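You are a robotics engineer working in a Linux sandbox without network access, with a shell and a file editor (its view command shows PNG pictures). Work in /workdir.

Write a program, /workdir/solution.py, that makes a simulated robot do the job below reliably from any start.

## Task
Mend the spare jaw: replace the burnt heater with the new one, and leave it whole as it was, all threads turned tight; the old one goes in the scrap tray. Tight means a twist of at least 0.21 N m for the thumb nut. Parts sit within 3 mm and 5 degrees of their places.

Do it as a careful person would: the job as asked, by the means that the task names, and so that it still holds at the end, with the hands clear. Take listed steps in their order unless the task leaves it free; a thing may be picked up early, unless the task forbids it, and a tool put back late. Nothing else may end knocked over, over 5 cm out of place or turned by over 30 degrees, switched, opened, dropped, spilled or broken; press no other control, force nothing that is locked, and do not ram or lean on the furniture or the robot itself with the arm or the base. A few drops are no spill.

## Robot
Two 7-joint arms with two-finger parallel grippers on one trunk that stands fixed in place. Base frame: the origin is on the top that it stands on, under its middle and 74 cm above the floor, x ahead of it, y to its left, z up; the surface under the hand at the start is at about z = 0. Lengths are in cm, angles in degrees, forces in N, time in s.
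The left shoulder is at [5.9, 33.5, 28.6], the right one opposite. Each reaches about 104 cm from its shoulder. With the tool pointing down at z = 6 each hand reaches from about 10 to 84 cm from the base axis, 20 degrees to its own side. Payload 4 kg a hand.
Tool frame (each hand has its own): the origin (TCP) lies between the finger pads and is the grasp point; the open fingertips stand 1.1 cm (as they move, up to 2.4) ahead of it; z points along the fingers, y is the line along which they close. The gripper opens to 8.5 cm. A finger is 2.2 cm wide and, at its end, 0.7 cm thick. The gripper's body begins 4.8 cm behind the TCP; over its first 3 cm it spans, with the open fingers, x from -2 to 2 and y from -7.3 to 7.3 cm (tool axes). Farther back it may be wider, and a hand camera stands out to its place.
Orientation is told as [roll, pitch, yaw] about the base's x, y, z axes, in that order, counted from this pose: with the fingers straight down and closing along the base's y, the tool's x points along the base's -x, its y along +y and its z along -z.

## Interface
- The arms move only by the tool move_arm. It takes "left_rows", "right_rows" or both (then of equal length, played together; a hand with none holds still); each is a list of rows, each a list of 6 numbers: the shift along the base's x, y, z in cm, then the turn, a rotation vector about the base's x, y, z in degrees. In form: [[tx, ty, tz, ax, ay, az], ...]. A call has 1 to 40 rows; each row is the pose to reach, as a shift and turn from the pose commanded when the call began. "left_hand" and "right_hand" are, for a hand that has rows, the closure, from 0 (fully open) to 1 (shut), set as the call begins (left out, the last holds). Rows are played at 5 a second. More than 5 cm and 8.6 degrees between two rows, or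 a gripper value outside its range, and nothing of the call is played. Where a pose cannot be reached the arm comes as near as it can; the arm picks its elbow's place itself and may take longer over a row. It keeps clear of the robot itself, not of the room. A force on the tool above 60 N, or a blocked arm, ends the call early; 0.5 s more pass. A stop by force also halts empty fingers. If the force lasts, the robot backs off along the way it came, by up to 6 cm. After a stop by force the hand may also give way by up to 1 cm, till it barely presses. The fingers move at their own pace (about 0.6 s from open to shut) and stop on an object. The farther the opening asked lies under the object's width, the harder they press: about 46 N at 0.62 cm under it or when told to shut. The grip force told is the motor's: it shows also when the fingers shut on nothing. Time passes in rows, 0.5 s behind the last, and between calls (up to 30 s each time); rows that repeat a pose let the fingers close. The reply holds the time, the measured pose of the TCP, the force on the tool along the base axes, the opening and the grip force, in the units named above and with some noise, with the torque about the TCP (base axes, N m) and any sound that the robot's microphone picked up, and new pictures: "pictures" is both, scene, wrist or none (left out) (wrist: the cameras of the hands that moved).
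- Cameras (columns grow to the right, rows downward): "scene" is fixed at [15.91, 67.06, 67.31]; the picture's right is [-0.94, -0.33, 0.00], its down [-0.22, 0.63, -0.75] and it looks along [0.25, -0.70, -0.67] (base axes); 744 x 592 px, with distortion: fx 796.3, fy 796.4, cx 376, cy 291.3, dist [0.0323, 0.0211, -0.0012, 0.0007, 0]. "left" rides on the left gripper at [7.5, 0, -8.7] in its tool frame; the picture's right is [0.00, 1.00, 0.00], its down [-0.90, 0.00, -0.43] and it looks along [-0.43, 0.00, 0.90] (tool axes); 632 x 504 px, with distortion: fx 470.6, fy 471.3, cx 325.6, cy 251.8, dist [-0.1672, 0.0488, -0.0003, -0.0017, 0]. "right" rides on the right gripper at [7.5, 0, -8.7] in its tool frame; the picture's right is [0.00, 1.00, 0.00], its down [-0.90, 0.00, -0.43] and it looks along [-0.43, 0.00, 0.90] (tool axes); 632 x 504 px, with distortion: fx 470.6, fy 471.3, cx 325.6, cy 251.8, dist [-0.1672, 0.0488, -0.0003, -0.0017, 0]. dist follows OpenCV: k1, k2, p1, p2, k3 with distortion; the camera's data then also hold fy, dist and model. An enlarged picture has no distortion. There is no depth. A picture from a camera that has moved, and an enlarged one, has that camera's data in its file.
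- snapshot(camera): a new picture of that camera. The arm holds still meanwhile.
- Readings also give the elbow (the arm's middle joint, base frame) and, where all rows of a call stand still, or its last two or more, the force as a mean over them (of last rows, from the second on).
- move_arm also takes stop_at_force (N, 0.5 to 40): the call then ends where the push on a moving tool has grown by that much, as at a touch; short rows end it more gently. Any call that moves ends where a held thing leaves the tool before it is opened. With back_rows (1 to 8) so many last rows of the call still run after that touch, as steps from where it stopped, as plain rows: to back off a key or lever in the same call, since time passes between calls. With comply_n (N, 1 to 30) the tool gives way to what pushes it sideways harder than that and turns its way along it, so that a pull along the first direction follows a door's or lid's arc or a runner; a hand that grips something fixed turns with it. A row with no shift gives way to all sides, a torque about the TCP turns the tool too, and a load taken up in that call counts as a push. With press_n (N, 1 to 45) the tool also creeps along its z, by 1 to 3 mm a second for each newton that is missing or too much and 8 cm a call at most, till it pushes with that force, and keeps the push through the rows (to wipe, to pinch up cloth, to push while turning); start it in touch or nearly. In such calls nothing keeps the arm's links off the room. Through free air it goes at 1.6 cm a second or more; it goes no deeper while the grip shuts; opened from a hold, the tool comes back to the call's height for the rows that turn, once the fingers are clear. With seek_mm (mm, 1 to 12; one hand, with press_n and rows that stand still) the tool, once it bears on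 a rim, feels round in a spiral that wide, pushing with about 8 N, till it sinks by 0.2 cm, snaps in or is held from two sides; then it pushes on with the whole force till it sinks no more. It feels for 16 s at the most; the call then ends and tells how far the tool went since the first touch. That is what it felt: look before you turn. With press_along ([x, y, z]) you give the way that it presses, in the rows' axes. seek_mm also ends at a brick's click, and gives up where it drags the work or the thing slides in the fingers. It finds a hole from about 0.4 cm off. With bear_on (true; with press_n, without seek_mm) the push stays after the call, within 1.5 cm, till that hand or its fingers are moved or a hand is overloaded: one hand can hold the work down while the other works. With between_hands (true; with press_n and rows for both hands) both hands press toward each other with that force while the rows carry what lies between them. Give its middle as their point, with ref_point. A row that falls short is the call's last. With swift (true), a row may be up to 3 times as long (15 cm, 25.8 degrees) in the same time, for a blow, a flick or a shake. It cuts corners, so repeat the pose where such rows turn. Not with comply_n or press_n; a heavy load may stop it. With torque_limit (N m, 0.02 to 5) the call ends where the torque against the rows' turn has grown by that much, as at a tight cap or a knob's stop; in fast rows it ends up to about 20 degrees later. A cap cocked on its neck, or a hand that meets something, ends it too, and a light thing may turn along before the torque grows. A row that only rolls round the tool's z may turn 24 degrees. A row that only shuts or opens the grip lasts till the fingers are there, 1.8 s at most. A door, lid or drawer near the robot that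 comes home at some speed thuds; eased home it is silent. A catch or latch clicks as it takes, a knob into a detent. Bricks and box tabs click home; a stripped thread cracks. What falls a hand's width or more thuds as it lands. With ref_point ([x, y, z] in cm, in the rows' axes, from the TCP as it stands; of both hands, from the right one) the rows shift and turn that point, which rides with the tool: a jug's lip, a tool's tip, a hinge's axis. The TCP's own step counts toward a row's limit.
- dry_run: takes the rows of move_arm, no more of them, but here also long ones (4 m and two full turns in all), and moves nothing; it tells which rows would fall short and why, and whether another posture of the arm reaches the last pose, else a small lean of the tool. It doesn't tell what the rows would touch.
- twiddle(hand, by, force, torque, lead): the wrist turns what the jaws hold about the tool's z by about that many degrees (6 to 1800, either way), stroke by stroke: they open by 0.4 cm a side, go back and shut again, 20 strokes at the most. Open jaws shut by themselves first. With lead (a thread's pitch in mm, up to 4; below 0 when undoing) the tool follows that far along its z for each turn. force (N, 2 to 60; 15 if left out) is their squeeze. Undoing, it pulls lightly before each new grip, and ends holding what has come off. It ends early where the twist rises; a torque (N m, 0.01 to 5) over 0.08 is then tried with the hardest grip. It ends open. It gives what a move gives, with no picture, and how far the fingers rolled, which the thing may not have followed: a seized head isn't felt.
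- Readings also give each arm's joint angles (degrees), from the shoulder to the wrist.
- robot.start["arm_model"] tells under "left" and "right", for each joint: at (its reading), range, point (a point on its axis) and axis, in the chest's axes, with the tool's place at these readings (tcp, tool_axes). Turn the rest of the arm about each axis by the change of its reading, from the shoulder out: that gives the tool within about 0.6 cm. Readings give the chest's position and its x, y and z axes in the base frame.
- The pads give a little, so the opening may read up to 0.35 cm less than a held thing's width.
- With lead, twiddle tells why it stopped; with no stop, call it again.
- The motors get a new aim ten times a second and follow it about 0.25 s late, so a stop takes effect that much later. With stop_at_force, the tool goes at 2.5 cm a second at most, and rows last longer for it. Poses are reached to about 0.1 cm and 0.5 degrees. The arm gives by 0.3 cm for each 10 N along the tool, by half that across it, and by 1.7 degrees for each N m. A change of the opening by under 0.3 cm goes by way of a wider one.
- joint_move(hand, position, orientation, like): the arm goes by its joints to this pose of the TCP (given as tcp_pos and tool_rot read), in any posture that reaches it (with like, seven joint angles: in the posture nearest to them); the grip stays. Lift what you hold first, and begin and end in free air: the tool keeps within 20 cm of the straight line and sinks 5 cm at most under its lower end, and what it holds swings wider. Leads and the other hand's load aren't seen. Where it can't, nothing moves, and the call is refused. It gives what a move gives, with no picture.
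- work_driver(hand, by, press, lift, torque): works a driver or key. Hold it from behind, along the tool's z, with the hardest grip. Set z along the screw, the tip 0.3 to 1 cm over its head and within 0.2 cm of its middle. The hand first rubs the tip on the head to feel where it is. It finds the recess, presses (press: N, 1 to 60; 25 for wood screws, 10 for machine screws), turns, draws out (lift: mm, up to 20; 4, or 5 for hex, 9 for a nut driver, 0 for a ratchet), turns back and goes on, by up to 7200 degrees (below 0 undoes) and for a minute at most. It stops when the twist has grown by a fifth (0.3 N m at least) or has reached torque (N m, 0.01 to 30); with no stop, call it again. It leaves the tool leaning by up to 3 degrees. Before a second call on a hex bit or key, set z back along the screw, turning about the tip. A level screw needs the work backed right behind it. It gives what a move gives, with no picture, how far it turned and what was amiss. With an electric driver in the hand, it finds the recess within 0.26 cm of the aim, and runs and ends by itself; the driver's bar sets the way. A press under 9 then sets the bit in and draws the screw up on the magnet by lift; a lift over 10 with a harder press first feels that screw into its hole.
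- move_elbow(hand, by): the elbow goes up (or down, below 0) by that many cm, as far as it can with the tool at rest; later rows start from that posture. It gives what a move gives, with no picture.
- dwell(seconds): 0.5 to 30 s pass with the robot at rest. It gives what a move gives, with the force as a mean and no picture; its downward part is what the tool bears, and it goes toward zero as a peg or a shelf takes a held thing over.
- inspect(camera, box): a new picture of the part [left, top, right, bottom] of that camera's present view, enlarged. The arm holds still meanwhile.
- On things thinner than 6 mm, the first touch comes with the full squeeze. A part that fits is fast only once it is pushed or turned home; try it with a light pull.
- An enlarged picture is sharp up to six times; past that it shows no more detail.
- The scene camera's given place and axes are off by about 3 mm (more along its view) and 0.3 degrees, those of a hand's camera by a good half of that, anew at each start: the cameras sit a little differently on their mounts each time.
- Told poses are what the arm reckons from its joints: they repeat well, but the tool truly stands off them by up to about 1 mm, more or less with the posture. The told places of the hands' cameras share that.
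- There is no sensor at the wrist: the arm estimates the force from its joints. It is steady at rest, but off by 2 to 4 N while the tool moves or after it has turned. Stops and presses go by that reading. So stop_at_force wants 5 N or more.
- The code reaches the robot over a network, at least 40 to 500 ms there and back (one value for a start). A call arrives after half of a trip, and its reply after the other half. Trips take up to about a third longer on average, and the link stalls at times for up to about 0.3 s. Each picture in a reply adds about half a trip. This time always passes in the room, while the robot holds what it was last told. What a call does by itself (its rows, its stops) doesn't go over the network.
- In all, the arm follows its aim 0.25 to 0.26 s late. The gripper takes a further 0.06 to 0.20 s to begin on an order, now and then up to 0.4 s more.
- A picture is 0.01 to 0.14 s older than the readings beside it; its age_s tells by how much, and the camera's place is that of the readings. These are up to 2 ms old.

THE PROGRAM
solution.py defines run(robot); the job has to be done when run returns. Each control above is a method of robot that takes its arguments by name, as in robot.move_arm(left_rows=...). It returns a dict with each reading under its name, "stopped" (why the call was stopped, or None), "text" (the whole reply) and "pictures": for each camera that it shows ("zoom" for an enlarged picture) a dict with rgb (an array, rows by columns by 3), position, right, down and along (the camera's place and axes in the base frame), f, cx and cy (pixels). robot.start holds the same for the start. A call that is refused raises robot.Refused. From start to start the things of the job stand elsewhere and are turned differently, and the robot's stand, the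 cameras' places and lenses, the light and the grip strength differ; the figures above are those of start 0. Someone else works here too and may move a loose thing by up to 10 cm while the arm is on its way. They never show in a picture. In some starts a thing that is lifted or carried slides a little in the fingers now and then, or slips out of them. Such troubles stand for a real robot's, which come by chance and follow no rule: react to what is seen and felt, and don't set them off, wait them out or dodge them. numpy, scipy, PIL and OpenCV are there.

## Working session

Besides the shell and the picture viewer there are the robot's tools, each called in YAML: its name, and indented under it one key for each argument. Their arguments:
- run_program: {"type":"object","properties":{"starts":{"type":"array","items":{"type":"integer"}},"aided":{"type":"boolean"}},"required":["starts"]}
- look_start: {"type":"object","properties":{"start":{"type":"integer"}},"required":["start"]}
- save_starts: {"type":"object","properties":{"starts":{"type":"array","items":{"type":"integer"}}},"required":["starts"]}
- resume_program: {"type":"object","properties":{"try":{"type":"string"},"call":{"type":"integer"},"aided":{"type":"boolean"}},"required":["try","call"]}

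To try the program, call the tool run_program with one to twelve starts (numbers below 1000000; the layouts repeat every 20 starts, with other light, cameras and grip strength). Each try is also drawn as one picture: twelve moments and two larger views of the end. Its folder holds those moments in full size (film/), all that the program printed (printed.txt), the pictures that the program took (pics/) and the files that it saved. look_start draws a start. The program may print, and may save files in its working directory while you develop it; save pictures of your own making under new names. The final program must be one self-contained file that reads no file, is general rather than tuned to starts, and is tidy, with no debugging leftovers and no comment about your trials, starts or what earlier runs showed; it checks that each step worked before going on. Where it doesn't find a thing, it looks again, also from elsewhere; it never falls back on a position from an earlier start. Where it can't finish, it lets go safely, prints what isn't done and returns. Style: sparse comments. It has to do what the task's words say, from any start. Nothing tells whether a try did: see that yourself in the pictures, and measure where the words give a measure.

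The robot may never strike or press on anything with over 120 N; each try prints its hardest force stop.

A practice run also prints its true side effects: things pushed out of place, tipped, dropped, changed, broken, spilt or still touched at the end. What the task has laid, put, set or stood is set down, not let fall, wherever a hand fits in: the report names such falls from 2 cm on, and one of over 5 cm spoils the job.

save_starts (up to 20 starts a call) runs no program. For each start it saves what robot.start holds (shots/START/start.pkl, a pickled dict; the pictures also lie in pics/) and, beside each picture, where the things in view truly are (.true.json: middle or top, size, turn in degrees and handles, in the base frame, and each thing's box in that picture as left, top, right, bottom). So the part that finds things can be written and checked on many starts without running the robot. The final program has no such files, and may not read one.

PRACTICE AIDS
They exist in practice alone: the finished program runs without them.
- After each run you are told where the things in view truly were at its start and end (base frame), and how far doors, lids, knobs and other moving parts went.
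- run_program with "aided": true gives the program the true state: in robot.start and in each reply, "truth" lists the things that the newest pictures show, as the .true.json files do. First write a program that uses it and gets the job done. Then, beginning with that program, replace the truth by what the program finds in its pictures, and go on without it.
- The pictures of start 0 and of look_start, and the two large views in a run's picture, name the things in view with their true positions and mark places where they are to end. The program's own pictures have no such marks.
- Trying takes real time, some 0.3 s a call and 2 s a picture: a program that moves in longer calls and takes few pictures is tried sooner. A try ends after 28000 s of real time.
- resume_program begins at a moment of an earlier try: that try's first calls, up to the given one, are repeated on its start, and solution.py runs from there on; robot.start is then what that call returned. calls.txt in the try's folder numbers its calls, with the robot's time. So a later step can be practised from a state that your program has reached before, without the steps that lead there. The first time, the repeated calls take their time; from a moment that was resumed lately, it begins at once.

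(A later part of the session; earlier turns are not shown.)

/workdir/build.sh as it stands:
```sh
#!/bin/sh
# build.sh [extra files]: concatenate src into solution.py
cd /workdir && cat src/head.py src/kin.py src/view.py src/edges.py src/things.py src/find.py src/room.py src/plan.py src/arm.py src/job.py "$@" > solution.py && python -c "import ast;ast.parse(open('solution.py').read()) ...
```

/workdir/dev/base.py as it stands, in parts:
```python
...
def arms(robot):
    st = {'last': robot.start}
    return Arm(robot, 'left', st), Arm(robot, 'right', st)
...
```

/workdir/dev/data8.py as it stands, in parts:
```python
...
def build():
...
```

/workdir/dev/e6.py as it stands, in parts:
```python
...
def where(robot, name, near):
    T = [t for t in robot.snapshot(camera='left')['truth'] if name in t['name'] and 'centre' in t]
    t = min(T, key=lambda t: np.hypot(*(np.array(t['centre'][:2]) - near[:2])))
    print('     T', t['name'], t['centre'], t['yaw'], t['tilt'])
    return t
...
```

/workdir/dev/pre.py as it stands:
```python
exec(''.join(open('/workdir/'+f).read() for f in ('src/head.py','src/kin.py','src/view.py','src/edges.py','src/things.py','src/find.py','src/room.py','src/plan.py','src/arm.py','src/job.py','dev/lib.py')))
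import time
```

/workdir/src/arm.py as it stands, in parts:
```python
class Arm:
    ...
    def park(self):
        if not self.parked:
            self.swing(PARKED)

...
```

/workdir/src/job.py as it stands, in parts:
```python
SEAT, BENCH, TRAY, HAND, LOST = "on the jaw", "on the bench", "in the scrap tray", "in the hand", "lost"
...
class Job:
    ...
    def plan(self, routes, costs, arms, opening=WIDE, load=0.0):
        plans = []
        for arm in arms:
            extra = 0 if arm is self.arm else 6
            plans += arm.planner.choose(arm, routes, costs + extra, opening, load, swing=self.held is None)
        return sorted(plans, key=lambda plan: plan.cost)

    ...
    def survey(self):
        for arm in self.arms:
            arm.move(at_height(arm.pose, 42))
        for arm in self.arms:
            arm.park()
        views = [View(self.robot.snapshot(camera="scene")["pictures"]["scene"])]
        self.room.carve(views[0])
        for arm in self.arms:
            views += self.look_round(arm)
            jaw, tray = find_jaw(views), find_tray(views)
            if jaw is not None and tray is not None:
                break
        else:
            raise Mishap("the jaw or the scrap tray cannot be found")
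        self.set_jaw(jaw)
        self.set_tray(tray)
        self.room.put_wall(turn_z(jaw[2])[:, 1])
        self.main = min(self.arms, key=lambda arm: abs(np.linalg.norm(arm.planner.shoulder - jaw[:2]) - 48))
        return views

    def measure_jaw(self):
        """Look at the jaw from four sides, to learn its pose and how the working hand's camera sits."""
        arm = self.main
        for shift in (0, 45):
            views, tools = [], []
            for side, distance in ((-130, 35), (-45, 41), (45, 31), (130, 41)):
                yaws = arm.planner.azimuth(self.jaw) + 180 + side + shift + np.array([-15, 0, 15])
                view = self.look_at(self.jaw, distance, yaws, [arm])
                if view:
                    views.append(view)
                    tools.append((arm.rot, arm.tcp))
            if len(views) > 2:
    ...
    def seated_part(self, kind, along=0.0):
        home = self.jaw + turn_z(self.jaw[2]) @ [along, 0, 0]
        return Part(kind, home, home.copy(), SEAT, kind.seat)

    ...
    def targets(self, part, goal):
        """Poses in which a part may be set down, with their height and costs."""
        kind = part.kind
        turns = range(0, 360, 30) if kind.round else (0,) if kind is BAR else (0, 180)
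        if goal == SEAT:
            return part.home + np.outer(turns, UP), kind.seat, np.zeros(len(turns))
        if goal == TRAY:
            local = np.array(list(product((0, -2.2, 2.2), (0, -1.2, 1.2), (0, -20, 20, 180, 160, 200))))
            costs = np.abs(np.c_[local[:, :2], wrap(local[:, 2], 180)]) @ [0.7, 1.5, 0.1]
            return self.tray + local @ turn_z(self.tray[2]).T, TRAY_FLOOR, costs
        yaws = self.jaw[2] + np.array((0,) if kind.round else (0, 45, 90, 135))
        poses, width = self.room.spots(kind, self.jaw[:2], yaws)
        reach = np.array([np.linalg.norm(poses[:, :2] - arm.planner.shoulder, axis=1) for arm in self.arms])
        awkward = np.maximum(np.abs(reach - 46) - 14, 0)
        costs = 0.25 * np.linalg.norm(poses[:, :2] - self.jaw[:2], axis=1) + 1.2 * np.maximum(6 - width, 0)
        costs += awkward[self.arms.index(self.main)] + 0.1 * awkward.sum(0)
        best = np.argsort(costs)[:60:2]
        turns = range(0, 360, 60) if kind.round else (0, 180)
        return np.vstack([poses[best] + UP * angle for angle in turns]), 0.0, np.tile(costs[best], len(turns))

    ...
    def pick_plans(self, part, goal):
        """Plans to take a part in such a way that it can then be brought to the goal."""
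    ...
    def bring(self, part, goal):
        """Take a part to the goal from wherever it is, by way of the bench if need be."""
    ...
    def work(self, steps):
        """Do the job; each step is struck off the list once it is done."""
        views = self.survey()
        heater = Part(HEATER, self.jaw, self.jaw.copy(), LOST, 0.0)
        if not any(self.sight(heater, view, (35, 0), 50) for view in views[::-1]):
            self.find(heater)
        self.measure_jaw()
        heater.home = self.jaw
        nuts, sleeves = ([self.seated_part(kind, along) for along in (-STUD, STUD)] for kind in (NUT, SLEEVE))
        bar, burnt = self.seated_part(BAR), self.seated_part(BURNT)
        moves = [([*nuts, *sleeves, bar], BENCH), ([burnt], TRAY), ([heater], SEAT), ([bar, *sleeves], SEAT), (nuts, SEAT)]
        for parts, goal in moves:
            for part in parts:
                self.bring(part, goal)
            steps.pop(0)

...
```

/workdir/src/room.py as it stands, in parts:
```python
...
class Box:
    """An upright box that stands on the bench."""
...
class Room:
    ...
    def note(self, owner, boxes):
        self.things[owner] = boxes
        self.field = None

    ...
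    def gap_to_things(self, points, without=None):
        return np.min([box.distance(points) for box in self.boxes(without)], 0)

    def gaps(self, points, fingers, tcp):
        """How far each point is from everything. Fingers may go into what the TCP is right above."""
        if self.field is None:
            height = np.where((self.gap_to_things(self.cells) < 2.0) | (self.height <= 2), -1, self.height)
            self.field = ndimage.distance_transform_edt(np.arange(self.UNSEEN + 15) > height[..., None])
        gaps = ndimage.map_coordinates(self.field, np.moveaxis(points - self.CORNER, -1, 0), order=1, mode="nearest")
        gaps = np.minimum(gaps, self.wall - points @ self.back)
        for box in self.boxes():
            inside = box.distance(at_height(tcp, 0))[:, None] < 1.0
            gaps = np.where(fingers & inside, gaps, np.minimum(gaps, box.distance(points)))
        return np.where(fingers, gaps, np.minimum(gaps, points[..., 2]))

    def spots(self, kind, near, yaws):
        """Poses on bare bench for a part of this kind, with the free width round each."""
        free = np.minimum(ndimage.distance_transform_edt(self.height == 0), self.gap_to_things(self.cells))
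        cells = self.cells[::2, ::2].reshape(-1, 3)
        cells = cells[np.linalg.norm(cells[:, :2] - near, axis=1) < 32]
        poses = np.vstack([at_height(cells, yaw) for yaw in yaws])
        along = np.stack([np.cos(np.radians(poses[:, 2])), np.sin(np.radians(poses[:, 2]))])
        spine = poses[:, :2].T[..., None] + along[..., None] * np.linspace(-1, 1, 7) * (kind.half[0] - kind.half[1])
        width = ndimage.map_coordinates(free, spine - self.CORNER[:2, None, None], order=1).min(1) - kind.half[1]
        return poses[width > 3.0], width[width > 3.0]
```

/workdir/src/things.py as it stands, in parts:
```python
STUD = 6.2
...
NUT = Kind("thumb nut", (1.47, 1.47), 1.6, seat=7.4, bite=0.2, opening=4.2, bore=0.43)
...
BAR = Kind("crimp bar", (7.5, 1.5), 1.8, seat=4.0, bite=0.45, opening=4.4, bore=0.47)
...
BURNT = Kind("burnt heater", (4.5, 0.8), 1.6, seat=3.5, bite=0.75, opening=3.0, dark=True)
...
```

View /workdir/pics/m1.png

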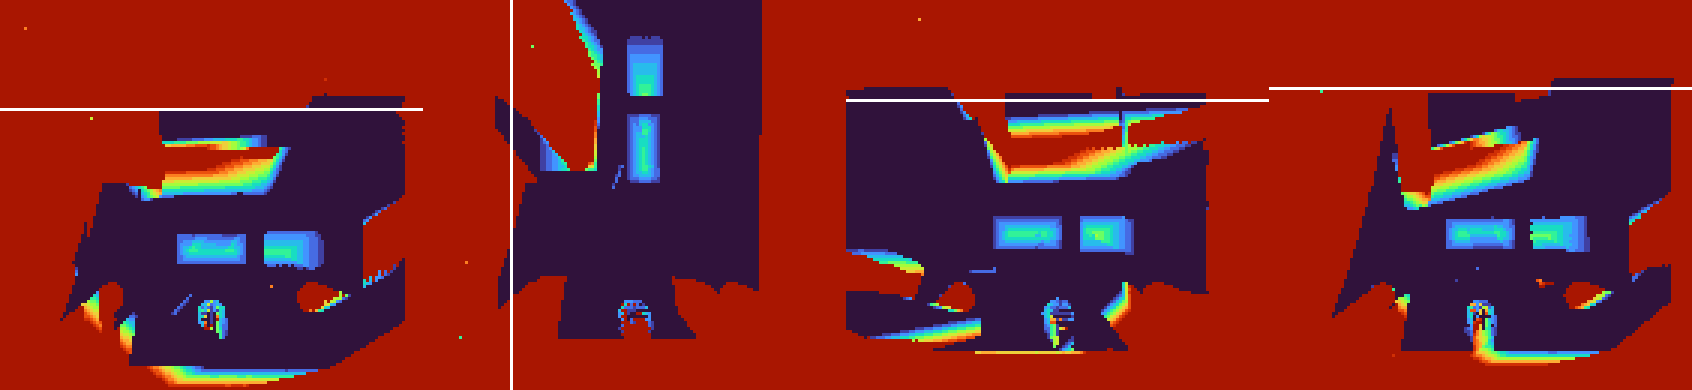

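```bash
cd /workdir && python - <<'E'
s=open('src/room.py').read()
s=s.replace('''            height = np.where((self.gap_to_things(self.cells) < 2.0) | (self.height <= 2), -1, self.height)
''','''            height = ndimage.grey_opening(np.where(self.gap_to_things(self.cells) < 2.0, 0, self.height), 3)
            height[height <= 2] = -1
''')
s=s.replace('''        free = np.minimum(ndimage.distance_transform_edt(self.height == 0), self.gap_to_things(self.cells))
''','''        bare = ndimage.grey_opening(self.height, 2) == 0
        free = np.minimum(ndimage.distance_transform_edt(bare), self.gap_to_things(self.cells))
''').replace('width > 3.0','width > 2.5')
open('src/room.py','w').write(s)
s=open('src/job.py').read()
s=s.replace('''        self.main = min(self.arms, key=lambda arm: abs(np.linalg.norm(arm.planner.shoulder - jaw[:2]) - 48))
        return views
''','''        return views

    def choose_main(self, heater):
        """Pick the arm that will work on the jaw. It must reach both nuts; the rest can be handed over."""
        moves = [(self.seated_part(NUT, along), BENCH, 200) for along in (-STUD, STUD)]
        moves += [(self.seated_part(BURNT), TRAY, 40), (heater, SEAT, 40)]

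        def effort(arm):
            self.main = arm
            return sum(min([plan.cost for plan in self.pick_plans(part, goal)] + [most]) for part, goal, most in moves)

        self.main = min(self.arms, key=effort)
''')
s=s.replace('''        self.measure_jaw()
        heater.home = self.jaw
''','''        self.choose_main(heater)
        self.measure_jaw()
        heater.home = self.jaw
        if not self.pick_plans(heater, SEAT):
            self.bring(heater, BENCH)
''')
s=s.replace('''        moves = [([*nuts, *sleeves, bar], BENCH)''','''        for spot in self.targets(bar, BENCH)[0][:1]:
            self.room.note(bar, [Box(spot, BAR.half, 0.0)])
        moves = [([*nuts, *sleeves, bar], BENCH)''')
s=s.replace("poses, width = self.room.spots(kind, self.jaw[:2], yaws)","poses, width = self.room.spots(part, self.jaw[:2], yaws)")
s=s.replace("1.2 * np.maximum(6 - width, 0)","1.5 * np.maximum(5 - width, 0)")
s=s.replace('''        costs += awkward[self.arms.index(self.main)] + 0.1 * awkward.sum(0)
''','''        costs += awkward[self.arms.index(self.main)] + 0.1 * awkward.sum(0) + 0.4 * np.maximum(14 - poses[:, 0], 0)
''')
open('src/job.py','w').write(s)
s=open('src/room.py').read()
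s=s.replace('''    def spots(self, kind, near, yaws):
        """Poses on bare bench for a part of this kind, with the free width round each."""
        bare =''','''    def spots(self, part, near, yaws):
        """Poses on bare bench for a part, with the free width round each."""
        length, breadth = part.kind.half
        bare =''').replace('self.gap_to_things(self.cells))\n        cells','self.gap_to_things(self.cells, without=part))\n        cells').replace('(kind.half[0] - kind.half[1])','(length - breadth)').replace('.min(1) - kind.half[1]','.min(1) - breadth')
open('src/room.py','w').write(s)
E
cat > dev/fakeall.sh <<'E'
export OMP_NUM_THREADS=1; cd /workdir; (python dev/fake.py 0 1 2 3 4 5 6 7 8 9 > /tmp/a.txt & python dev/fake.py 10 11 12 13 14 15 16 17 18 19 > /tmp/b.txt; wait); cat /tmp/a.txt /tmp/b.txt | paste - - | sed 's/The jaw is mended. | CPU [0-9]* | 0 mishaps//' | cut -c1-220
E
sh dev/fakeall.sh
```

```text
0 	    sim 758 cpu 13 swings 4 picks 12 costs r6 r2 r7 r6 r7 r2 r1 r4 r14 r7 r13 r10 r10 r7 r11 r10 r13 r7 r18 r10 r6 r15 r11 r10 r8 r3 r1 r7 r3 r7 r6 r11 r5
1 	    sim 764 cpu 13 swings 4 picks 12 costs r6 r2 r7 r6 r6 r2 r2 r4 r16 r9 r18 r10 r11 r9 r16 r13 r25 r17 r19 r7 r3 r13 r10 r11 r9 r3 r1 r7 r2 r8 r5 r11 r9
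2 	    sim 758 cpu 13 swings 4 picks 12 costs r6 r2 r7 r6 r7 r2 r2 r4 r13 r7 r14 r8 r10 r9 r10 r9 r13 r6 r17 r6 r2 r15 r10 r9 r8 r4 r1 r3 r2 r8 r6 r9 r6
3 	    sim 757 cpu 13 swings 4 picks 12 costs r6 r2 r7 r6 r7 r2 r2 r4 r15 r9 r16 r11 r9 r7 r9 r8 r13 r7 r14 r3 r1 r15 r10 r9 r8 r2 r1 r3 r2 r10 r5 r12 r6
4 	    sim 765 cpu 13 swings 6 picks 12 costs r6 r2 r7 r6 r8 r2 r5 r8 r12 r6 r13 r8 r9 r8 r12 r10 r16 r9 r19 r7 r9 r18 r12 r13 r11 r5 r4 r4 r3 r9 r8 r11 r10
5 	    sim 760 cpu 14 swings 5 picks 12 costs r6 r2 r7 r6 r6 r2 r2 r4 r15 r8 r16 r8 r10 r9 r17 r10 r20 r15 r27 r11 r4 r25 r13 r16 r8 r2 r1 r5 r4 r8 r6 r12 r10
6 	    sim 755 cpu 13 swings 4 picks 12 costs r6 r2 r7 r6 r6 r2 r2 r4 r14 r7 r14 r8 r10 r7 r9 r8 r16 r11 r18 r7 r3 r13 r10 r12 r8 r2 r1 r6 r1 r7 r6 r9 r6
7 	    sim 760 cpu 14 swings 4 picks 12 costs r6 r2 r7 r6 r7 r2 r1 r4 r13 r7 r16 r10 r16 r8 r13 r8 r15 r9 r18 r10 r6 r14 r11 r11 r9 r3 r2 r4 r1 r7 r4 r8 r5
8 	    sim 756 cpu 17 swings 4 picks 12 costs r6 r2 r7 r6 r7 r2 r2 r4 r14 r7 r16 r11 r10 r7 r11 r8 r13 r6 r17 r6 r2 r13 r10 r10 r8 r4 r2 r2 r1 r7 r5 r11 r5
9 	    sim 758 cpu 13 swings 4 picks 12 costs r6 r2 r7 r6 r7 r2 r2 r4 r13 r7 r14 r8 r9 r8 r15 r10 r14 r8 r17 r6 r2 r13 r11 r10 r8 r3 r2 r3 r1 r7 r4 r8 r5
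10 	    sim 764 cpu 13 swings 4 picks 12 costs r6 r2 r7 r6 r6 r2 r2 r5 r13 r7 r16 r10 r11 r9 r12 r11 r21 r14 r15 r3 r1 r40 r17 r10 r9 r7 r1 r6 r2 r7 r5 r8 r4
11 	    sim 769 cpu 13 swings 4 picks 12 costs r6 r2 r7 r6 r6 r2 r2 r4 r15 r9 r15 r8 r17 r9 r17 r10 r26 r21 r18 r7 r3 r25 r12 r17 r8 r2 r1 r6 r2 r7 r5 r8 r5
12 	    sim 755 cpu 13 swings 4 picks 12 costs r6 r2 r7 r6 r6 r2 r2 r4 r14 r7 r14 r8 r9 r8 r9 r8 r15 r10 r18 r7 r3 r13 r10 r10 r8 r3 r1 r6 r1 r7 r6 r8 r5
13 	    sim 776 cpu 14 swings 4 picks 13 costs r6 r2 r7 r6 r6 r2 r2 r4 r23 r8 r13 r7 r13 r8 r11 r10 r14 r13 r22 r15 r24 r12 r6 r13 r10 r11 r9 r5 r1 r6 r2 r8 r6 r10 r7
14 	    sim 758 cpu 13 swings 5 picks 12 costs r6 r2 r7 r6 r8 r2 r4 r6 r14 r8 r14 r9 r10 r9 r10 r9 r14 r8 r17 r6 r6 r15 r11 r11 r9 r3 r2 r3 r2 r6 r4 r8 r6
15 	    sim 810 cpu 15 swings 8 picks 13 costs r6 r2 r7 r6 r6 r2 r2 r4 r49 r17 r23 r11 r18 r12 r12 r10 r17 r12 r21 r14 r22 r10 r7 r18 r11 r12 r10 r4 r2 r10 r2 r7 r3 r12 r4
16 	    sim 758 cpu 14 swings 4 picks 12 costs r6 r2 r7 r6 r7 r2 r2 r4 r13 r7 r14 r8 r9 r8 r16 r10 r14 r8 r17 r6 r2 r14 r10 r10 r8 r3 r1 r3 r1 r7 r5 r9 r5
17 Not done: take the jaw apart; put the burnt heater in the scrap tray; fit the new heater; put the bar and the sleeves back; tighten both thumb nuts. | CPU 132 | 10 mishaps	    sim 344 cpu 39 swings 5 picks 13 costs r6
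18 	    sim 776 cpu 12 swings 5 picks 12 costs r6 r2 r7 r6 r6 r2 r2 r4 r14 r7 r18 r9 r12 r10 r15 r15 r24 r15 r26 r14 r6 r17 r12 r13 r10 r4 r2 r14 r5 r7 r4 r11 r8
19 	    sim 761 cpu 12 swings 4 picks 12 costs r6 r2 r7 r6 r7 r2 r2 r4 r13 r7 r14 r8 r13 r9 r14 r13 r14 r8 r17 r6 r3 r15 r12 r10 r9 r4 r2 r6 r3 r6 r4 r8 r5
```

```bash
cd /workdir && grep -E "approach|Stopped|bring|: no" /tmp/fake/17/log.txt | sed -n '9,32p' | cut -c1-200
```

```text
>> bring thumb nut<on the jaw [21.5, -3.8, -90.0]> on the bench
  = approach 18 4.20 -> Plan(right 16.5 None [[22.0, -4.0, 13.0, 150.0, 0.0], [33.0, 0.0, 3.0, 330.0, 0.0]]) 
  = approach 12 -> Plan(right 10.3 None [[33.0, 0.0, 13.0, 330.0, 0.0], [33.0, 0.0, 3.0, 330.0, 0.0]]) 
>> bring thumb nut<on the jaw [21.5, -16.2, -90.0]> on the bench
  = approach 185 4.20 -> Plan(right 29.4 [47.0, 1.0, 0.0, 92.0, 0.0, 87.0, -77.0] [[22.0, -16.0, 13.0, 150.0, 0.0], [27.0, 16.0, 3.0, 210.0, 0.0]]) 
  = approach 14 -> Plan(right 14.2 None [[29.0, 16.0, 13.0, 270.0, 0.0], [29.0, 16.0, 3.0, 270.0, 0.0]]) 
>> bring spacer sleeve<on the jaw [21.5, -3.8, -90.0]> on the bench
  = approach 65 3.60 -> Plan(right 10.6 None [[22.0, -4.0, 13.0, 270.0, 0.0], [39.0, 14.0, 3.0, 270.0, 0.0]]) 
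  = approach 46 -> Plan(right 9.3 None [[39.0, 14.0, 13.0, 270.0, 0.0], [39.0, 14.0, 3.0, 270.0, 0.0]]) 
>> bring spacer sleeve<on the jaw [21.5, -16.2, -90.0]> on the bench
  = approach () 3.60 -> None 
spacer sleeve: no way to take it was found
  = approach () 3.60 -> None 
spacer sleeve: no way to take it was found
  = approach () 3.60 -> None 
spacer sleeve: no way to take it was found
  = approach () 3.60 -> None 
spacer sleeve: no way to take it was found
  = approach () 3.60 -> None 
spacer sleeve: no way to take it was found
  = approach () 3.60 -> None 
spacer sleeve: no way to take it was found
  = approach () 3.60 -> None 
spacer sleeve: no way to take it was found
```

```bash
cd /workdir && python - <<'E'
s=open('src/job.py').read()
s=s.replace('''            extra = 0 if arm is self.arm else 6
''','''            extra = 0 if arm is self.arm or self.arm.parked else 6
''')
s=s.replace('''            self.main = arm
            return sum(min([plan.cost for plan in self.pick_plans(part, goal)] + [most]) for part, goal, most in moves)

''','''            self.main = arm
            cramped = max(0, 36 - np.linalg.norm(arm.planner.shoulder - self.jaw[:2]))
            costs = [min([plan.cost for plan in self.pick_plans(part, goal)] + [most]) for part, goal, most in moves]
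            return sum(costs) + 5 * cramped

        self.arm.park()
''')
open('src/job.py','w').write(s)
E
export OMP_NUM_THREADS=1; (python dev/fake.py 0 7 17 18 > /tmp/a.txt & python dev/fake.py 2 5 10 15 > /tmp/b.txt; wait); cat /tmp/a.txt /tmp/b.txt | paste - - | sed 's/The jaw is mended. | CPU [0-9]* | 0 mishaps//' | cut -c1-220; ./build.sh dev/trace.py
```

```text
0 	    sim 769 cpu 12 swings 7 picks 12 costs r6 r2 r7 r6 r8 r2 r4 r6 r15 r8 r14 r11 r12 r8 r11 r9 r14 r8 r19 r10 r7 r16 r11 r10 r9 r3 r1 r7 r3 r7 r5 r10 r5
7 	    sim 779 cpu 13 swings 7 picks 12 costs r6 r2 r7 r6 r8 r2 r4 r6 r14 r8 r17 r11 r11 r9 r13 r12 r20 r10 r21 r10 r7 r15 r12 r14 r12 r4 r2 r8 r2 r7 r4 r8 r4
17 	    sim 811 cpu 14 swings 11 picks 13 costs r6 r2 r7 r6 l9 l2 l4 l6 r21 r6 l27 l11 l22 l10 l14 l13 l15 l14 l27 l21 l13 l5 l4 l16 l11 l15 l9 l5 l1 l7 l2 l12 l6 l8 l6
18 	    sim 785 cpu 12 swings 7 picks 13 costs r6 r2 r7 r6 l8 l2 l4 l7 l21 l10 l13 l9 l20 l13 l14 l12 l16 l11 l28 l20 l12 l3 l2 l22 l10 l18 l10 l9 l2 l8 l1 l8 l7 l10 l8
2 	    sim 765 cpu 13 swings 7 picks 12 costs r6 r2 r7 r6 l8 l2 l4 l6 l15 l9 l21 l9 l11 l10 l13 l11 l15 l8 l11 l2 l2 l19 l11 l12 l9 l4 l2 l4 l2 l10 l6 l7 l4
5 	    sim 806 cpu 15 swings 10 picks 13 costs r6 r2 r7 r6 l8 l1 l3 l5 r30 r9 l28 l11 l14 l10 l16 l12 l16 l14 l28 l19 l12 l2 l2 l22 l12 l12 l9 l9 l5 l4 l2 l10 l9 l8 l6
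10 	    sim 769 cpu 12 swings 6 picks 12 costs r6 r2 r7 r6 r8 r2 r4 r7 r14 r8 r17 r12 r11 r9 r14 r13 r22 r15 r16 r5 r3 r43 r19 r12 r11 r9 r3 r8 r4 r8 r6 r10 r7
15 	    sim 808 cpu 14 swings 11 picks 13 costs r6 r2 r7 r6 l8 l1 l6 l5 r68 r40 l29 l13 l23 l16 l18 l17 l24 l17 l16 l8 l11 l2 l1 l21 l10 l9 l8 l10 l2 l6 l2 l8 l6 l12 l10
1351 solution.py
```

run_program:
  starts: [300,301,302,304,305,310,311,313,314,315,317,318]
  aided: true

```text
start 300: the program ran to its end; ended at 88 s after 54 calls; force stops 0; side effects: none; picture: runs/011_start300/film.png
truly, at the start (base frame, cm): new heater middle [27.7, 23.2, 0.8], turned 152.0 degrees; crimp bar middle [31.5, -5.0, 5.0], turned -90.0 degrees; spacer sleeve middle [31.5, 1.2, 6.6], turned -90.0 degrees; spacer sleeve middle [31.5, -11.2, 6.6], turned -90.0 degrees; thumb nut middle [31.5, 1.2, 8.2], turned -90.0 degrees; thumb nut middle [31.5, -11.2, 8.2], turned -90.0 degrees; scrap top [31.5, -30.0, 0.5], turned -90.0 degrees; leaflet middle [60.8, -8.4, 13.3], turned -101.0 degrees; scrap tray middle [31.5, -30.0, 1.5], turned -90.0 degrees
truly, at the end (base frame, cm): new heater middle [27.7, 23.2, 0.8], turned 152.0 degrees; crimp bar middle [31.5, -5.0, 5.0], turned -90.0 degrees; spacer sleeve middle [31.5, 1.2, 6.6], turned -90.0 degrees; spacer sleeve middle [31.5, -11.2, 6.6], turned -90.0 degrees; thumb nut middle [31.5, 1.2, 8.2], turned -90.0 degrees; thumb nut middle [31.5, -11.2, 8.2], turned -90.0 degrees; scrap top [31.5, -30.0, 0.5], turned -90.0 degrees
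Not done: take the jaw apart; put the burnt heater in the scrap tray; fit the new heater; put the bar and the sleeves back; tighten both thumb nuts. | CPU 13 | 10 mishaps

start 301: the program ran to its end; ended at 1140 s after 552 calls; force stops 0; side effects: none; picture: runs/011_start301/film.png
truly, at the start (base frame, cm): new heater middle [18.2, 18.8, 0.8], turned 85.0 degrees; crimp bar middle [26.5, 5.0, 5.0], turned -90.0 degrees; spacer sleeve middle [26.5, 11.2, 6.6], turned -90.0 degrees; spacer sleeve middle [26.5, -1.2, 6.6], turned -90.0 degrees; thumb nut middle [26.5, 11.2, 8.2], turned -90.0 degrees; thumb nut middle [26.5, -1.2, 8.2], turned -90.0 degrees; scrap top [26.5, -20.0, 0.5], turned -90.0 degrees; leaflet middle [47.9, 14.5, 13.3], turned -104.0 degrees; scrap tray middle [26.5, -20.0, 1.5], turned -90.0 degrees
truly, at the end (base frame, cm): new heater middle [18.2, 18.8, 0.8], turned 85.0 degrees; crimp bar middle [-1.1, 15.9, 1.0], turned -135.0 degrees; spacer sleeve middle [11.1, 16.1, 0.8], turned -60.0 degrees; spacer sleeve middle [7.0, 10.0, 0.8], turned -60.0 degrees; thumb nut middle [27.0, 24.0, 0.8], turned -107.0 degrees; thumb nut middle [39.0, -17.9, 0.8], turned -11.0 degrees; burnt heater middle [25.5, 4.5, 4.8], turned -99.0 degrees; scrap top [26.5, -20.0, 0.5], turned -90.0 degrees
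Not done: put the burnt heater in the scrap tray; fit the new heater; put the bar and the sleeves back; tighten both thumb nuts. | CPU 104 | 10 mishaps

start 302: the program ran to its end; ended at 101 s after 50 calls; force stops 0; side effects: none; picture: runs/011_start302/film.png
truly, at the start (base frame, cm): new heater middle [32.3, 16.9, 0.8], turned -34.0 degrees; crimp bar middle [31.5, 0.0, 5.0], turned -90.0 degrees; spacer sleeve middle [31.5, 6.2, 6.6], turned -90.0 degrees; spacer sleeve middle [31.5, -6.2, 6.6], turned -90.0 degrees; thumb nut middle [31.5, 6.2, 8.2], turned -90.0 degrees; thumb nut middle [31.5, -6.2, 8.2], turned -90.0 degrees; scrap top [31.5, -25.0, 0.5], turned -90.0 degrees; leaflet middle [58.2, -12.6, 13.3], turned -89.0 degrees; scrap tray middle [31.5, -25.0, 1.5], turned -90.0 degrees
truly, at the end (base frame, cm): new heater middle [32.3, 16.9, 0.8], turned -34.0 degrees; crimp bar middle [31.5, 0.0, 5.0], turned -90.0 degrees; spacer sleeve middle [31.5, 6.2, 6.6], turned -90.0 degrees; spacer sleeve middle [31.5, -6.2, 6.6], turned -90.0 degrees; thumb nut middle [31.5, 6.2, 8.2], turned -90.0 degrees; thumb nut middle [31.5, -6.2, 8.2], turned -90.0 degrees; scrap top [31.5, -25.0, 0.5], turned -90.0 degrees
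Not done: take the jaw apart; put the burnt heater in the scrap tray; fit the new heater; put the bar and the sleeves back; tighten both thumb nuts. | CPU 13 | 0 mishaps

start 304: the program ran to its end; ended at 91 s after 54 calls; force stops 0; side effects: none; picture: runs/011_start304/film.png
truly, at the start (base frame, cm): new heater middle [45.1, 5.6, 0.8], turned -19.0 degrees; crimp bar middle [55.0, -3.5, 5.0], turned 0.0 degrees; spacer sleeve middle [48.8, -3.5, 6.6], turned 0.0 degrees; spacer sleeve middle [61.2, -3.5, 6.6], turned 0.0 degrees; thumb nut middle [48.8, -3.5, 8.2], turned 0.0 degrees; thumb nut middle [61.2, -3.5, 8.2], turned 0.0 degrees; scrap top [80.0, -3.5, 0.5], turned 0.0 degrees; leaflet middle [68.4, 21.3, 13.3], turned -2.0 degrees
truly, at the end (base frame, cm): new heater middle [45.1, 5.6, 0.8], turned -19.0 degrees; crimp bar middle [55.0, -3.5, 5.0], turned 0.0 degrees; spacer sleeve middle [48.8, -3.5, 6.6], turned 0.0 degrees; spacer sleeve middle [61.2, -3.5, 6.6], turned 0.0 degrees; thumb nut middle [48.8, -3.5, 8.2], turned 0.0 degrees; thumb nut middle [61.2, -3.5, 8.2], turned 0.0 degrees; scrap top [80.0, -3.5, 0.5], turned 0.0 degrees
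Not done: take the jaw apart; put the burnt heater in the scrap tray; fit the new heater; put the bar and the sleeves back; tighten both thumb nuts. | CPU 11 | 10 mishaps

start 305: the program ran to its end; ended at 1095 s after 583 calls; force stops 0; side effects: none; picture: runs/011_start305/film.png
truly, at the start (base frame, cm): new heater middle [3.8, 9.8, 0.8], turned 139.0 degrees; crimp bar middle [21.5, 0.0, 5.0], turned -90.0 degrees; spacer sleeve middle [21.5, 6.2, 6.6], turned -90.0 degrees; spacer sleeve middle [21.5, -6.2, 6.6], turned -90.0 degrees; thumb nut middle [21.5, 6.2, 8.2], turned -90.0 degrees; thumb nut middle [21.5, -6.2, 8.2], turned -90.0 degrees; scrap top [21.5, -25.0, 0.5], turned -90.0 degrees; leaflet middle [48.6, 3.3, 13.3], turned -87.0 degrees; scrap tray middle [21.5, -25.0, 1.5], turned -90.0 degrees
truly, at the end (base frame, cm): crimp bar middle [21.5, 0.0, 5.0], turned -90.0 degrees; spacer sleeve middle [13.0, -18.0, 0.8], turned -89.0 degrees; spacer sleeve middle [1.0, -14.0, 0.8], turned -90.0 degrees; thumb nut middle [9.0, -11.9, 0.8], turned -7.0 degrees; thumb nut middle [33.0, -18.1, 0.8], turned -6.0 degrees; scrap top [21.5, -25.0, 0.5], turned -90.0 degrees
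Not done: take the jaw apart; put the burnt heater in the scrap tray; fit the new heater; put the bar and the sleeves back; tighten both thumb nuts. | CPU 108 | 12 mishaps

start 310: the program ran to its end; ended at 987 s after 417 calls; force stops 0; side effects: none; picture: runs/011_start310/film.png
truly, at the start (base frame, cm): new heater middle [14.5, 24.7, 0.8], turned 93.0 degrees; crimp bar middle [26.5, 10.0, 5.0], turned -90.0 degrees; spacer sleeve middle [26.5, 16.2, 6.6], turned -90.0 degrees; spacer sleeve middle [26.5, 3.8, 6.6], turned -90.0 degrees; thumb nut middle [26.5, 16.2, 8.2], turned -90.0 degrees; thumb nut middle [26.5, 3.8, 8.2], turned -90.0 degrees; scrap top [26.5, -15.0, 0.5], turned -90.0 degrees; leaflet middle [53.8, -0.1, 13.3], turned -87.0 degrees; scrap tray middle [26.5, -15.0, 1.5], turned -90.0 degrees
truly, at the end (base frame, cm): crimp bar middle [26.5, 10.1, 5.0], turned -90.0 degrees; spacer sleeve middle [26.6, 16.2, 6.6], turned -90.0 degrees; spacer sleeve middle [26.6, 3.7, 6.6], turned -120.0 degrees; thumb nut middle [26.5, 16.2, 8.2], turned 32.0 degrees; thumb nut middle [26.5, 3.8, 8.2], turned -16.0 degrees
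The jaw is mended. | CPU 25 | 1 mishaps

start 311: the program ran to its end; ended at 87 s after 54 calls; force stops 0; side effects: none; picture: runs/011_start311/film.png
truly, at the start (base frame, cm): new heater middle [4.9, 18.5, 0.8], turned 89.0 degrees; crimp bar middle [26.5, 5.0, 5.0], turned -90.0 degrees; spacer sleeve middle [26.5, 11.2, 6.6], turned -90.0 degrees; spacer sleeve middle [26.5, -1.2, 6.6], turned -90.0 degrees; thumb nut middle [26.5, 11.2, 8.2], turned -90.0 degrees; thumb nut middle [26.5, -1.2, 8.2], turned -90.0 degrees; leaflet middle [52.3, 8.0, 13.3], turned -99.0 degrees; scrap tray middle [26.5, -20.0, 1.5], turned -90.0 degrees
truly, at the end (base frame, cm): new heater middle [4.9, 18.5, 0.8], turned 89.0 degrees
Not done: take the jaw apart; put the burnt heater in the scrap tray; fit the new heater; put the bar and the sleeves back; tighten both thumb nuts. | CPU 11 | 10 mishaps

start 313: the program ran to its end; ended at 86 s after 51 calls; force stops 0; side effects: none; picture: runs/011_start313/film.png
truly, at the start (base frame, cm): new heater middle [12.2, 3.1, 0.8], turned 156.0 degrees; crimp bar middle [26.5, 0.0, 5.0], turned -90.0 degrees; spacer sleeve middle [26.5, 6.2, 6.6], turned -90.0 degrees; spacer sleeve middle [26.5, -6.2, 6.6], turned -90.0 degrees; thumb nut middle [26.5, 6.2, 8.2], turned -90.0 degrees; thumb nut middle [26.5, -6.2, 8.2], turned -90.0 degrees; scrap top [26.5, -25.0, 0.5], turned -90.0 degrees; leaflet middle [54.0, -7.9, 13.3], turned -71.0 degrees; scrap tray middle [26.5, -25.0, 1.5], turned -90.0 degrees
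truly, at the end (base frame, cm): new heater middle [31.8, 17.7, 0.8], turned 172.0 degrees; scrap top [26.5, -25.0, 0.5], turned -90.0 degrees
Not done: take the jaw apart; put the burnt heater in the scrap tray; fit the new heater; put the bar and the sleeves back; tighten both thumb nuts. | CPU 10 | 1 mishaps

start 314: the program ran to its end; ended at 87 s after 54 calls; force stops 0; side effects: none; picture: runs/011_start314/film.png
truly, at the start (base frame, cm): new heater middle [31.2, 4.6, 0.8], turned 96.0 degrees; crimp bar middle [55.0, -3.5, 5.0], turned 0.0 degrees; spacer sleeve middle [48.8, -3.5, 6.6], turned 0.0 degrees; spacer sleeve middle [61.2, -3.5, 6.6], turned 0.0 degrees; thumb nut middle [48.8, -3.5, 8.2], turned 0.0 degrees; thumb nut middle [61.2, -3.5, 8.2], turned 0.0 degrees; scrap top [80.0, -3.5, 0.5], turned 0.0 degrees; leaflet middle [67.1, 24.0, 13.3], turned -14.0 degrees
truly, at the end (base frame, cm): new heater middle [31.2, 4.6, 0.8], turned 96.0 degrees; crimp bar middle [55.0, -3.5, 5.0], turned 0.0 degrees; spacer sleeve middle [48.8, -3.5, 6.6], turned 0.0 degrees; spacer sleeve middle [61.2, -3.5, 6.6], turned 0.0 degrees; thumb nut middle [48.8, -3.5, 8.2], turned 0.0 degrees; thumb nut middle [61.2, -3.5, 8.2], turned 0.0 degrees; scrap top [80.0, -3.5, 0.5], turned 0.0 degrees
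Not done: take the jaw apart; put the burnt heater in the scrap tray; fit the new heater; put the bar and the sleeves back; tighten both thumb nuts. | CPU 13 | 10 mishaps

start 315: the program ran to its end; ended at 121 s after 52 calls; force stops 0; side effects: none; picture: runs/011_start315/film.png
truly, at the start (base frame, cm): new heater middle [13.2, 4.4, 0.8], turned 118.0 degrees; crimp bar middle [26.5, 0.0, 5.0], turned -90.0 degrees; spacer sleeve middle [26.5, 6.2, 6.6], turned -90.0 degrees; spacer sleeve middle [26.5, -6.2, 6.6], turned -90.0 degrees; thumb nut middle [26.5, 6.2, 8.2], turned -90.0 degrees; thumb nut middle [26.5, -6.2, 8.2], turned -90.0 degrees; scrap top [26.5, -25.0, 0.5], turned -90.0 degrees; leaflet middle [48.1, 6.1, 13.3], turned -75.0 degrees; scrap tray middle [26.5, -25.0, 1.5], turned -90.0 degrees
truly, at the end (base frame, cm): new heater middle [13.0, -6.8, 0.8], turned 146.0 degrees; crimp bar middle [26.5, 0.0, 5.0], turned -90.0 degrees; spacer sleeve middle [26.5, 6.2, 6.6], turned -90.0 degrees; spacer sleeve middle [26.5, -6.2, 6.6], turned -90.0 degrees; thumb nut middle [26.5, 6.2, 8.2], turned -90.0 degrees; thumb nut middle [26.5, -6.2, 8.2], turned -90.0 degrees; scrap top [26.5, -25.0, 0.5], turned -90.0 degrees
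Not done: take the jaw apart; put the burnt heater in the scrap tray; fit the new heater; put the bar and the sleeves back; tighten both thumb nuts. | CPU 13 | 1 mishaps

start 317: the program ran to its end; ended at 106 s after 50 calls; force stops 0; side effects: none; picture: runs/011_start317/film.png
truly, at the start (base frame, cm): new heater middle [20.7, 22.9, 0.8], turned 26.0 degrees; crimp bar middle [21.5, -10.0, 5.0], turned -90.0 degrees; spacer sleeve middle [21.5, -3.8, 6.6], turned -90.0 degrees; spacer sleeve middle [21.5, -16.2, 6.6], turned -90.0 degrees; thumb nut middle [21.5, -3.8, 8.2], turned -90.0 degrees; thumb nut middle [21.5, -16.2, 8.2], turned -90.0 degrees; scrap top [21.5, -35.0, 0.5], turned -90.0 degrees; leaflet middle [47.5, -19.3, 13.3], turned -109.0 degrees; scrap tray middle [21.5, -35.0, 1.5], turned -90.0 degrees
truly, at the end (base frame, cm): new heater middle [20.7, 22.9, 0.8], turned 26.0 degrees; crimp bar middle [21.5, -10.0, 5.0], turned -90.0 degrees; spacer sleeve middle [21.5, -3.8, 6.6], turned -90.0 degrees; spacer sleeve middle [21.5, -16.2, 6.6], turned -90.0 degrees; thumb nut middle [21.5, -3.8, 8.2], turned -90.0 degrees; thumb nut middle [21.5, -16.2, 8.2], turned -90.0 degrees; scrap top [21.5, -35.0, 0.5], turned -90.0 degrees
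Not done: take the jaw apart; put the burnt heater in the scrap tray; fit the new heater; put the bar and the sleeves back; tighten both thumb nuts. | CPU 15 | 0 mishaps

start 318: the program ran to its end; ended at 255 s after 118 calls; force stops 0; side effects: none; picture: runs/011_start318/film.png
truly, at the start (base frame, cm): crimp bar middle [26.5, -5.0, 5.0], turned -90.0 degrees; spacer sleeve middle [26.5, 1.2, 6.6], turned -90.0 degrees; spacer sleeve middle [26.5, -11.2, 6.6], turned -90.0 degrees; thumb nut middle [26.5, 1.2, 8.2], turned -90.0 degrees; thumb nut middle [26.5, -11.2, 8.2], turned -90.0 degrees; scrap top [26.5, -30.0, 0.5], turned -90.0 degrees; leaflet middle [48.4, 0.1, 13.3], turned -89.0 degrees; scrap tray middle [26.5, -30.0, 1.5], turned -90.0 degrees
truly, at the end (base frame, cm): new heater middle [11.1, -12.1, 0.8], turned -45.0 degrees; crimp bar middle [26.5, -5.0, 5.0], turned -90.0 degrees; spacer sleeve middle [26.5, 1.2, 6.6], turned -90.0 degrees; spacer sleeve middle [26.5, -11.2, 6.6], turned -90.0 degrees; thumb nut middle [15.1, -22.0, 0.8], turned 49.0 degrees; thumb nut middle [26.5, -11.2, 8.2], turned -90.0 degrees; scrap top [26.5, -30.0, 0.5], turned -90.0 degrees
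Not done: take the jaw apart; put the burnt heater in the scrap tray; fit the new heater; put the bar and the sleeves back; tighten both thumb nuts. | CPU 16 | 10 mishaps
```

```bash
cd /workdir
for n in 300 302 304 311 313 315 317 318; do echo "--- $n"; grep -E "^[a-zA-Z]|DRY|calibrate" runs/011_start$n/log.txt | cut -c1-230 | uniq -c | head -5; done
```

```text
--- 300
      1 #16 DRY right hand would fall short: row 5, 6 (row 5: joint 6, 7 at its end (1 is at the shoulder); short by 0.1 cm and 68.0 degrees; another posture of the arm reaches the last pose)
      1   = calibrate 4 ((. [33.2, -9.91, 23.72]) (. [38.36, -6.76, 29.31]) (. [31.9, -1.61, 19.96]) (. [24.23, -3.1, 29.29])) [31.21, -5.18, 269.83] -> ([31.53, -4.92, 270.0] [0.32, -0.2, -0.23, -0.03, 0.0, 0.22] 0.80) (0.6s)
      1 #31 DRY right hand would fall short: row 5, 6, 7 (row 5: joint 6, 7 at its end (1 is at the shoulder); short by 0.5 cm and 31.0 degrees; another posture of the arm reaches the last pose)
      1 thumb nut: no way to take it was found
      1 #33 DRY right hand would fall short: row 5, 6, 7 (row 5: joint 6, 7 at its end (1 is at the shoulder); short by 0.5 cm and 31.0 degrees; another posture of the arm reaches the last pose)
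--- 302
      1 #16 DRY right hand would fall short: row 5, 6 (row 5: joint 6, 7 at its end (1 is at the shoulder); short by 0.1 cm and 69.0 degrees; another posture of the arm reaches the last pose)
      1   = calibrate 4 ((. [27.71, -1.18, 23.71]) (. [30.09, -6.85, 29.42]) (. [36.04, -1.28, 19.95]) (. [35.88, 6.56, 29.35])) [32.65, -0.03, 270.04] -> ([33.38, -0.05, 269.51] [0.01, -0.49, 0.24, 0.39, 0.17, -0.39] 0.26) (0.6s)
      1 #31 DRY left hand would fall short: row 5 (row 5: joint 6, 7 at its end (1 is at the shoulder); short by 0.7 cm and 56.0 degrees; another posture of the arm reaches the last pose)
      1   = calibrate 4 ((. [28.94, -3.56, 23.72]) (. [35.64, -6.65, 29.29]) (. [36.05, 1.53, 20.02]) (. [30.3, 6.85, 29.33])) [32.65, -0.03, 270.04] -> ([33.38, 0.01, 269.92] [-0.08, -0.16, 0.33, -0.01, -0.07, 0.01] 0.32) (0.8s)
      1 Stopped: the jaw cannot be measured.
--- 304
      1 #16 DRY right hand would fall short: row 5, 6 (row 5: joint 6, 7 at its end (1 is at the shoulder); short by 0.1 cm and 67.0 degrees; another posture of the arm reaches the last pose)
      1   = calibrate 4 ((. [55.75, -8.36, 23.77]) (. [61.48, -6.84, 29.28]) (. [55.07, 0.28, 19.94]) (. [49.18, 0.68, 29.26])) [55.16, -3.35, -0.16] -> ([55.02, -3.43, -0.03] [-0.05, 0.14, 0.12, 0.04, 0.02, 0.21] 0.82) (0.6s)
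      1 #31 DRY right hand would fall short: row 5, 6, 7 (row 5: joint 6, 7 at its end (1 is at the shoulder); short by 0.5 cm and 36.0 degrees; another posture of the arm reaches the last pose)
      1 thumb nut: no way to take it was found
      1 #33 DRY right hand would fall short: row 5, 6, 7 (row 5: joint 6, 7 at its end (1 is at the shoulder); short by 0.5 cm and 36.0 degrees; another posture of the arm reaches the last pose)
--- 311
      1 #16 DRY right hand would fall short: row 5, 6 (row 5: joint 6, 7 at its end (1 is at the shoulder); short by 0.1 cm and 68.0 degrees; another posture of the arm reaches the last pose)
      1   = calibrate 4 ((. [29.45, 1.01, 23.72]) (. [33.71, 5.25, 29.38]) (. [26.29, 8.71, 20.02]) (. [19.2, 5.42, 29.37])) [26.44, 5.05, 269.86] -> ([26.44, 4.98, 270.06] [-0.1, 0.23, 0.04, -0.25, -0.23, 0.12] 0.81) (0.7s)
      1 #31 DRY right hand would fall short: row 5, 6, 7 (row 5: joint 6, 7 at its end (1 is at the shoulder); short by 0.6 cm and 29.0 degrees; another posture of the arm reaches the last pose)
      1 thumb nut: no way to take it was found
      1 #33 DRY right hand would fall short: row 5, 6, 7 (row 5: joint 6, 7 at its end (1 is at the shoulder); short by 0.6 cm and 29.0 degrees; another posture of the arm reaches the last pose)
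--- 313
      1 #16 DRY right hand would fall short: row 5, 6 (row 5: joint 6, 7 at its end (1 is at the shoulder); short by 0.1 cm and 68.0 degrees; another posture of the arm reaches the last pose)
      1   = calibrate 4 ((. [21.65, -0.6, 23.73]) (. [23.36, -6.38, 29.37]) (. [29.99, -1.69, 20.05]) (. [30.63, 6.07, 29.29])) [26.68, 0.0, 269.85] -> ([26.48, 0.03, 269.96] [0.19, -0.07, -0.16, 0.06, -0.14, -0.11] 0.87) (0.5s)
      1 new heater: it is no longer in the fingers
      1 Stopped: it left the fingers.
      1 Not done: take the jaw apart; put the burnt heater in the scrap tray; fit the new heater; put the bar and the sleeves back; tighten both thumb nuts.
--- 315
      1 #16 DRY right hand would fall short: row 5, 6 (row 5: joint 6, 7 at its end (1 is at the shoulder); short by 0.1 cm and 67.0 degrees; another posture of the arm reaches the last pose)
      1   = calibrate 4 ((. [21.56, -0.63, 23.75]) (. [23.21, -6.42, 29.32]) (. [29.91, -1.77, 20.11]) (. [30.43, 6.04, 29.23])) [26.57, -0.04, 270.03] -> ([26.51, -0.1, 270.03] [0.07, -0.19, 0.51, 0.15, -0.18, 0.06] 0.87) (0.6s)
      1 new heater: it is no longer in the fingers
      1 Stopped: it left the fingers.
      1 Not done: take the jaw apart; put the burnt heater in the scrap tray; fit the new heater; put the bar and the sleeves back; tighten both thumb nuts.
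--- 317
      1 #16 DRY right hand would fall short: row 5, 6 (row 5: joint 6, 7 at its end (1 is at the shoulder); short by 0.1 cm and 68.0 degrees; another posture of the arm reaches the last pose)
      1   = calibrate 4 ((. [15.9, -10.51, 23.73]) (. [16.28, -16.62, 29.38]) (. [23.84, -13.52, 20.03]) (. [26.31, -6.1, 29.34])) [21.03, -11.07, 269.87] -> ([21.56, -11.61, 270.01] [0.1, 0.05, 0.04, -0.05, -0.01, -0.05] 0.69) (0.7s)
      1 #31 DRY left hand would fall short: row 5 (row 5: the arm would meet the robot's body; short by 0.9 cm and 82.0 degrees; another posture of the arm reaches the last pose)
      1   = calibrate 4 ((. [16.39, -13.12, 23.68]) (. [21.57, -18.29, 29.4]) (. [24.71, -10.88, 19.96]) (. [21.12, -3.8, 29.31])) [21.03, -11.07, 269.87] -> ([21.54, -11.63, 270.09] [0.09, 0.07, 0.07, -0.09, -0.05, 0.05] 0.68) (0.5s)
      1 Stopped: the jaw cannot be measured.
--- 318
      1 #16 DRY right hand would fall short: row 5, 6 (row 5: joint 6, 7 at its end (1 is at the shoulder); short by 0.1 cm and 68.0 degrees; another posture of the arm reaches the last pose)
      1   = calibrate 4 ((. [21.44, -5.55, 23.77]) (. [22.66, -11.39, 29.34]) (. [29.63, -7.16, 20.0]) (. [30.79, 0.59, 29.26])) [26.47, -5.24, 269.8] -> ([26.5, -5.0, 269.95] [0.24, -0.09, 0.16, 0.22, -0.14, 0.0] 0.89) (0.6s)
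      1 #93 DRY left hand would fall short: row 5, 6, 7 (row 5: the arm would meet the robot's body; short by 0.3 cm and 25.0 degrees; another posture of the arm reaches the last pose)
      1 thumb nut: no way to take it was found
      1 #96 DRY left hand would fall short: row 5, 6, 7 (row 5: the arm would meet the robot's body; short by 0.3 cm and 25.0 degrees; another posture of the arm reaches the last pose)
```

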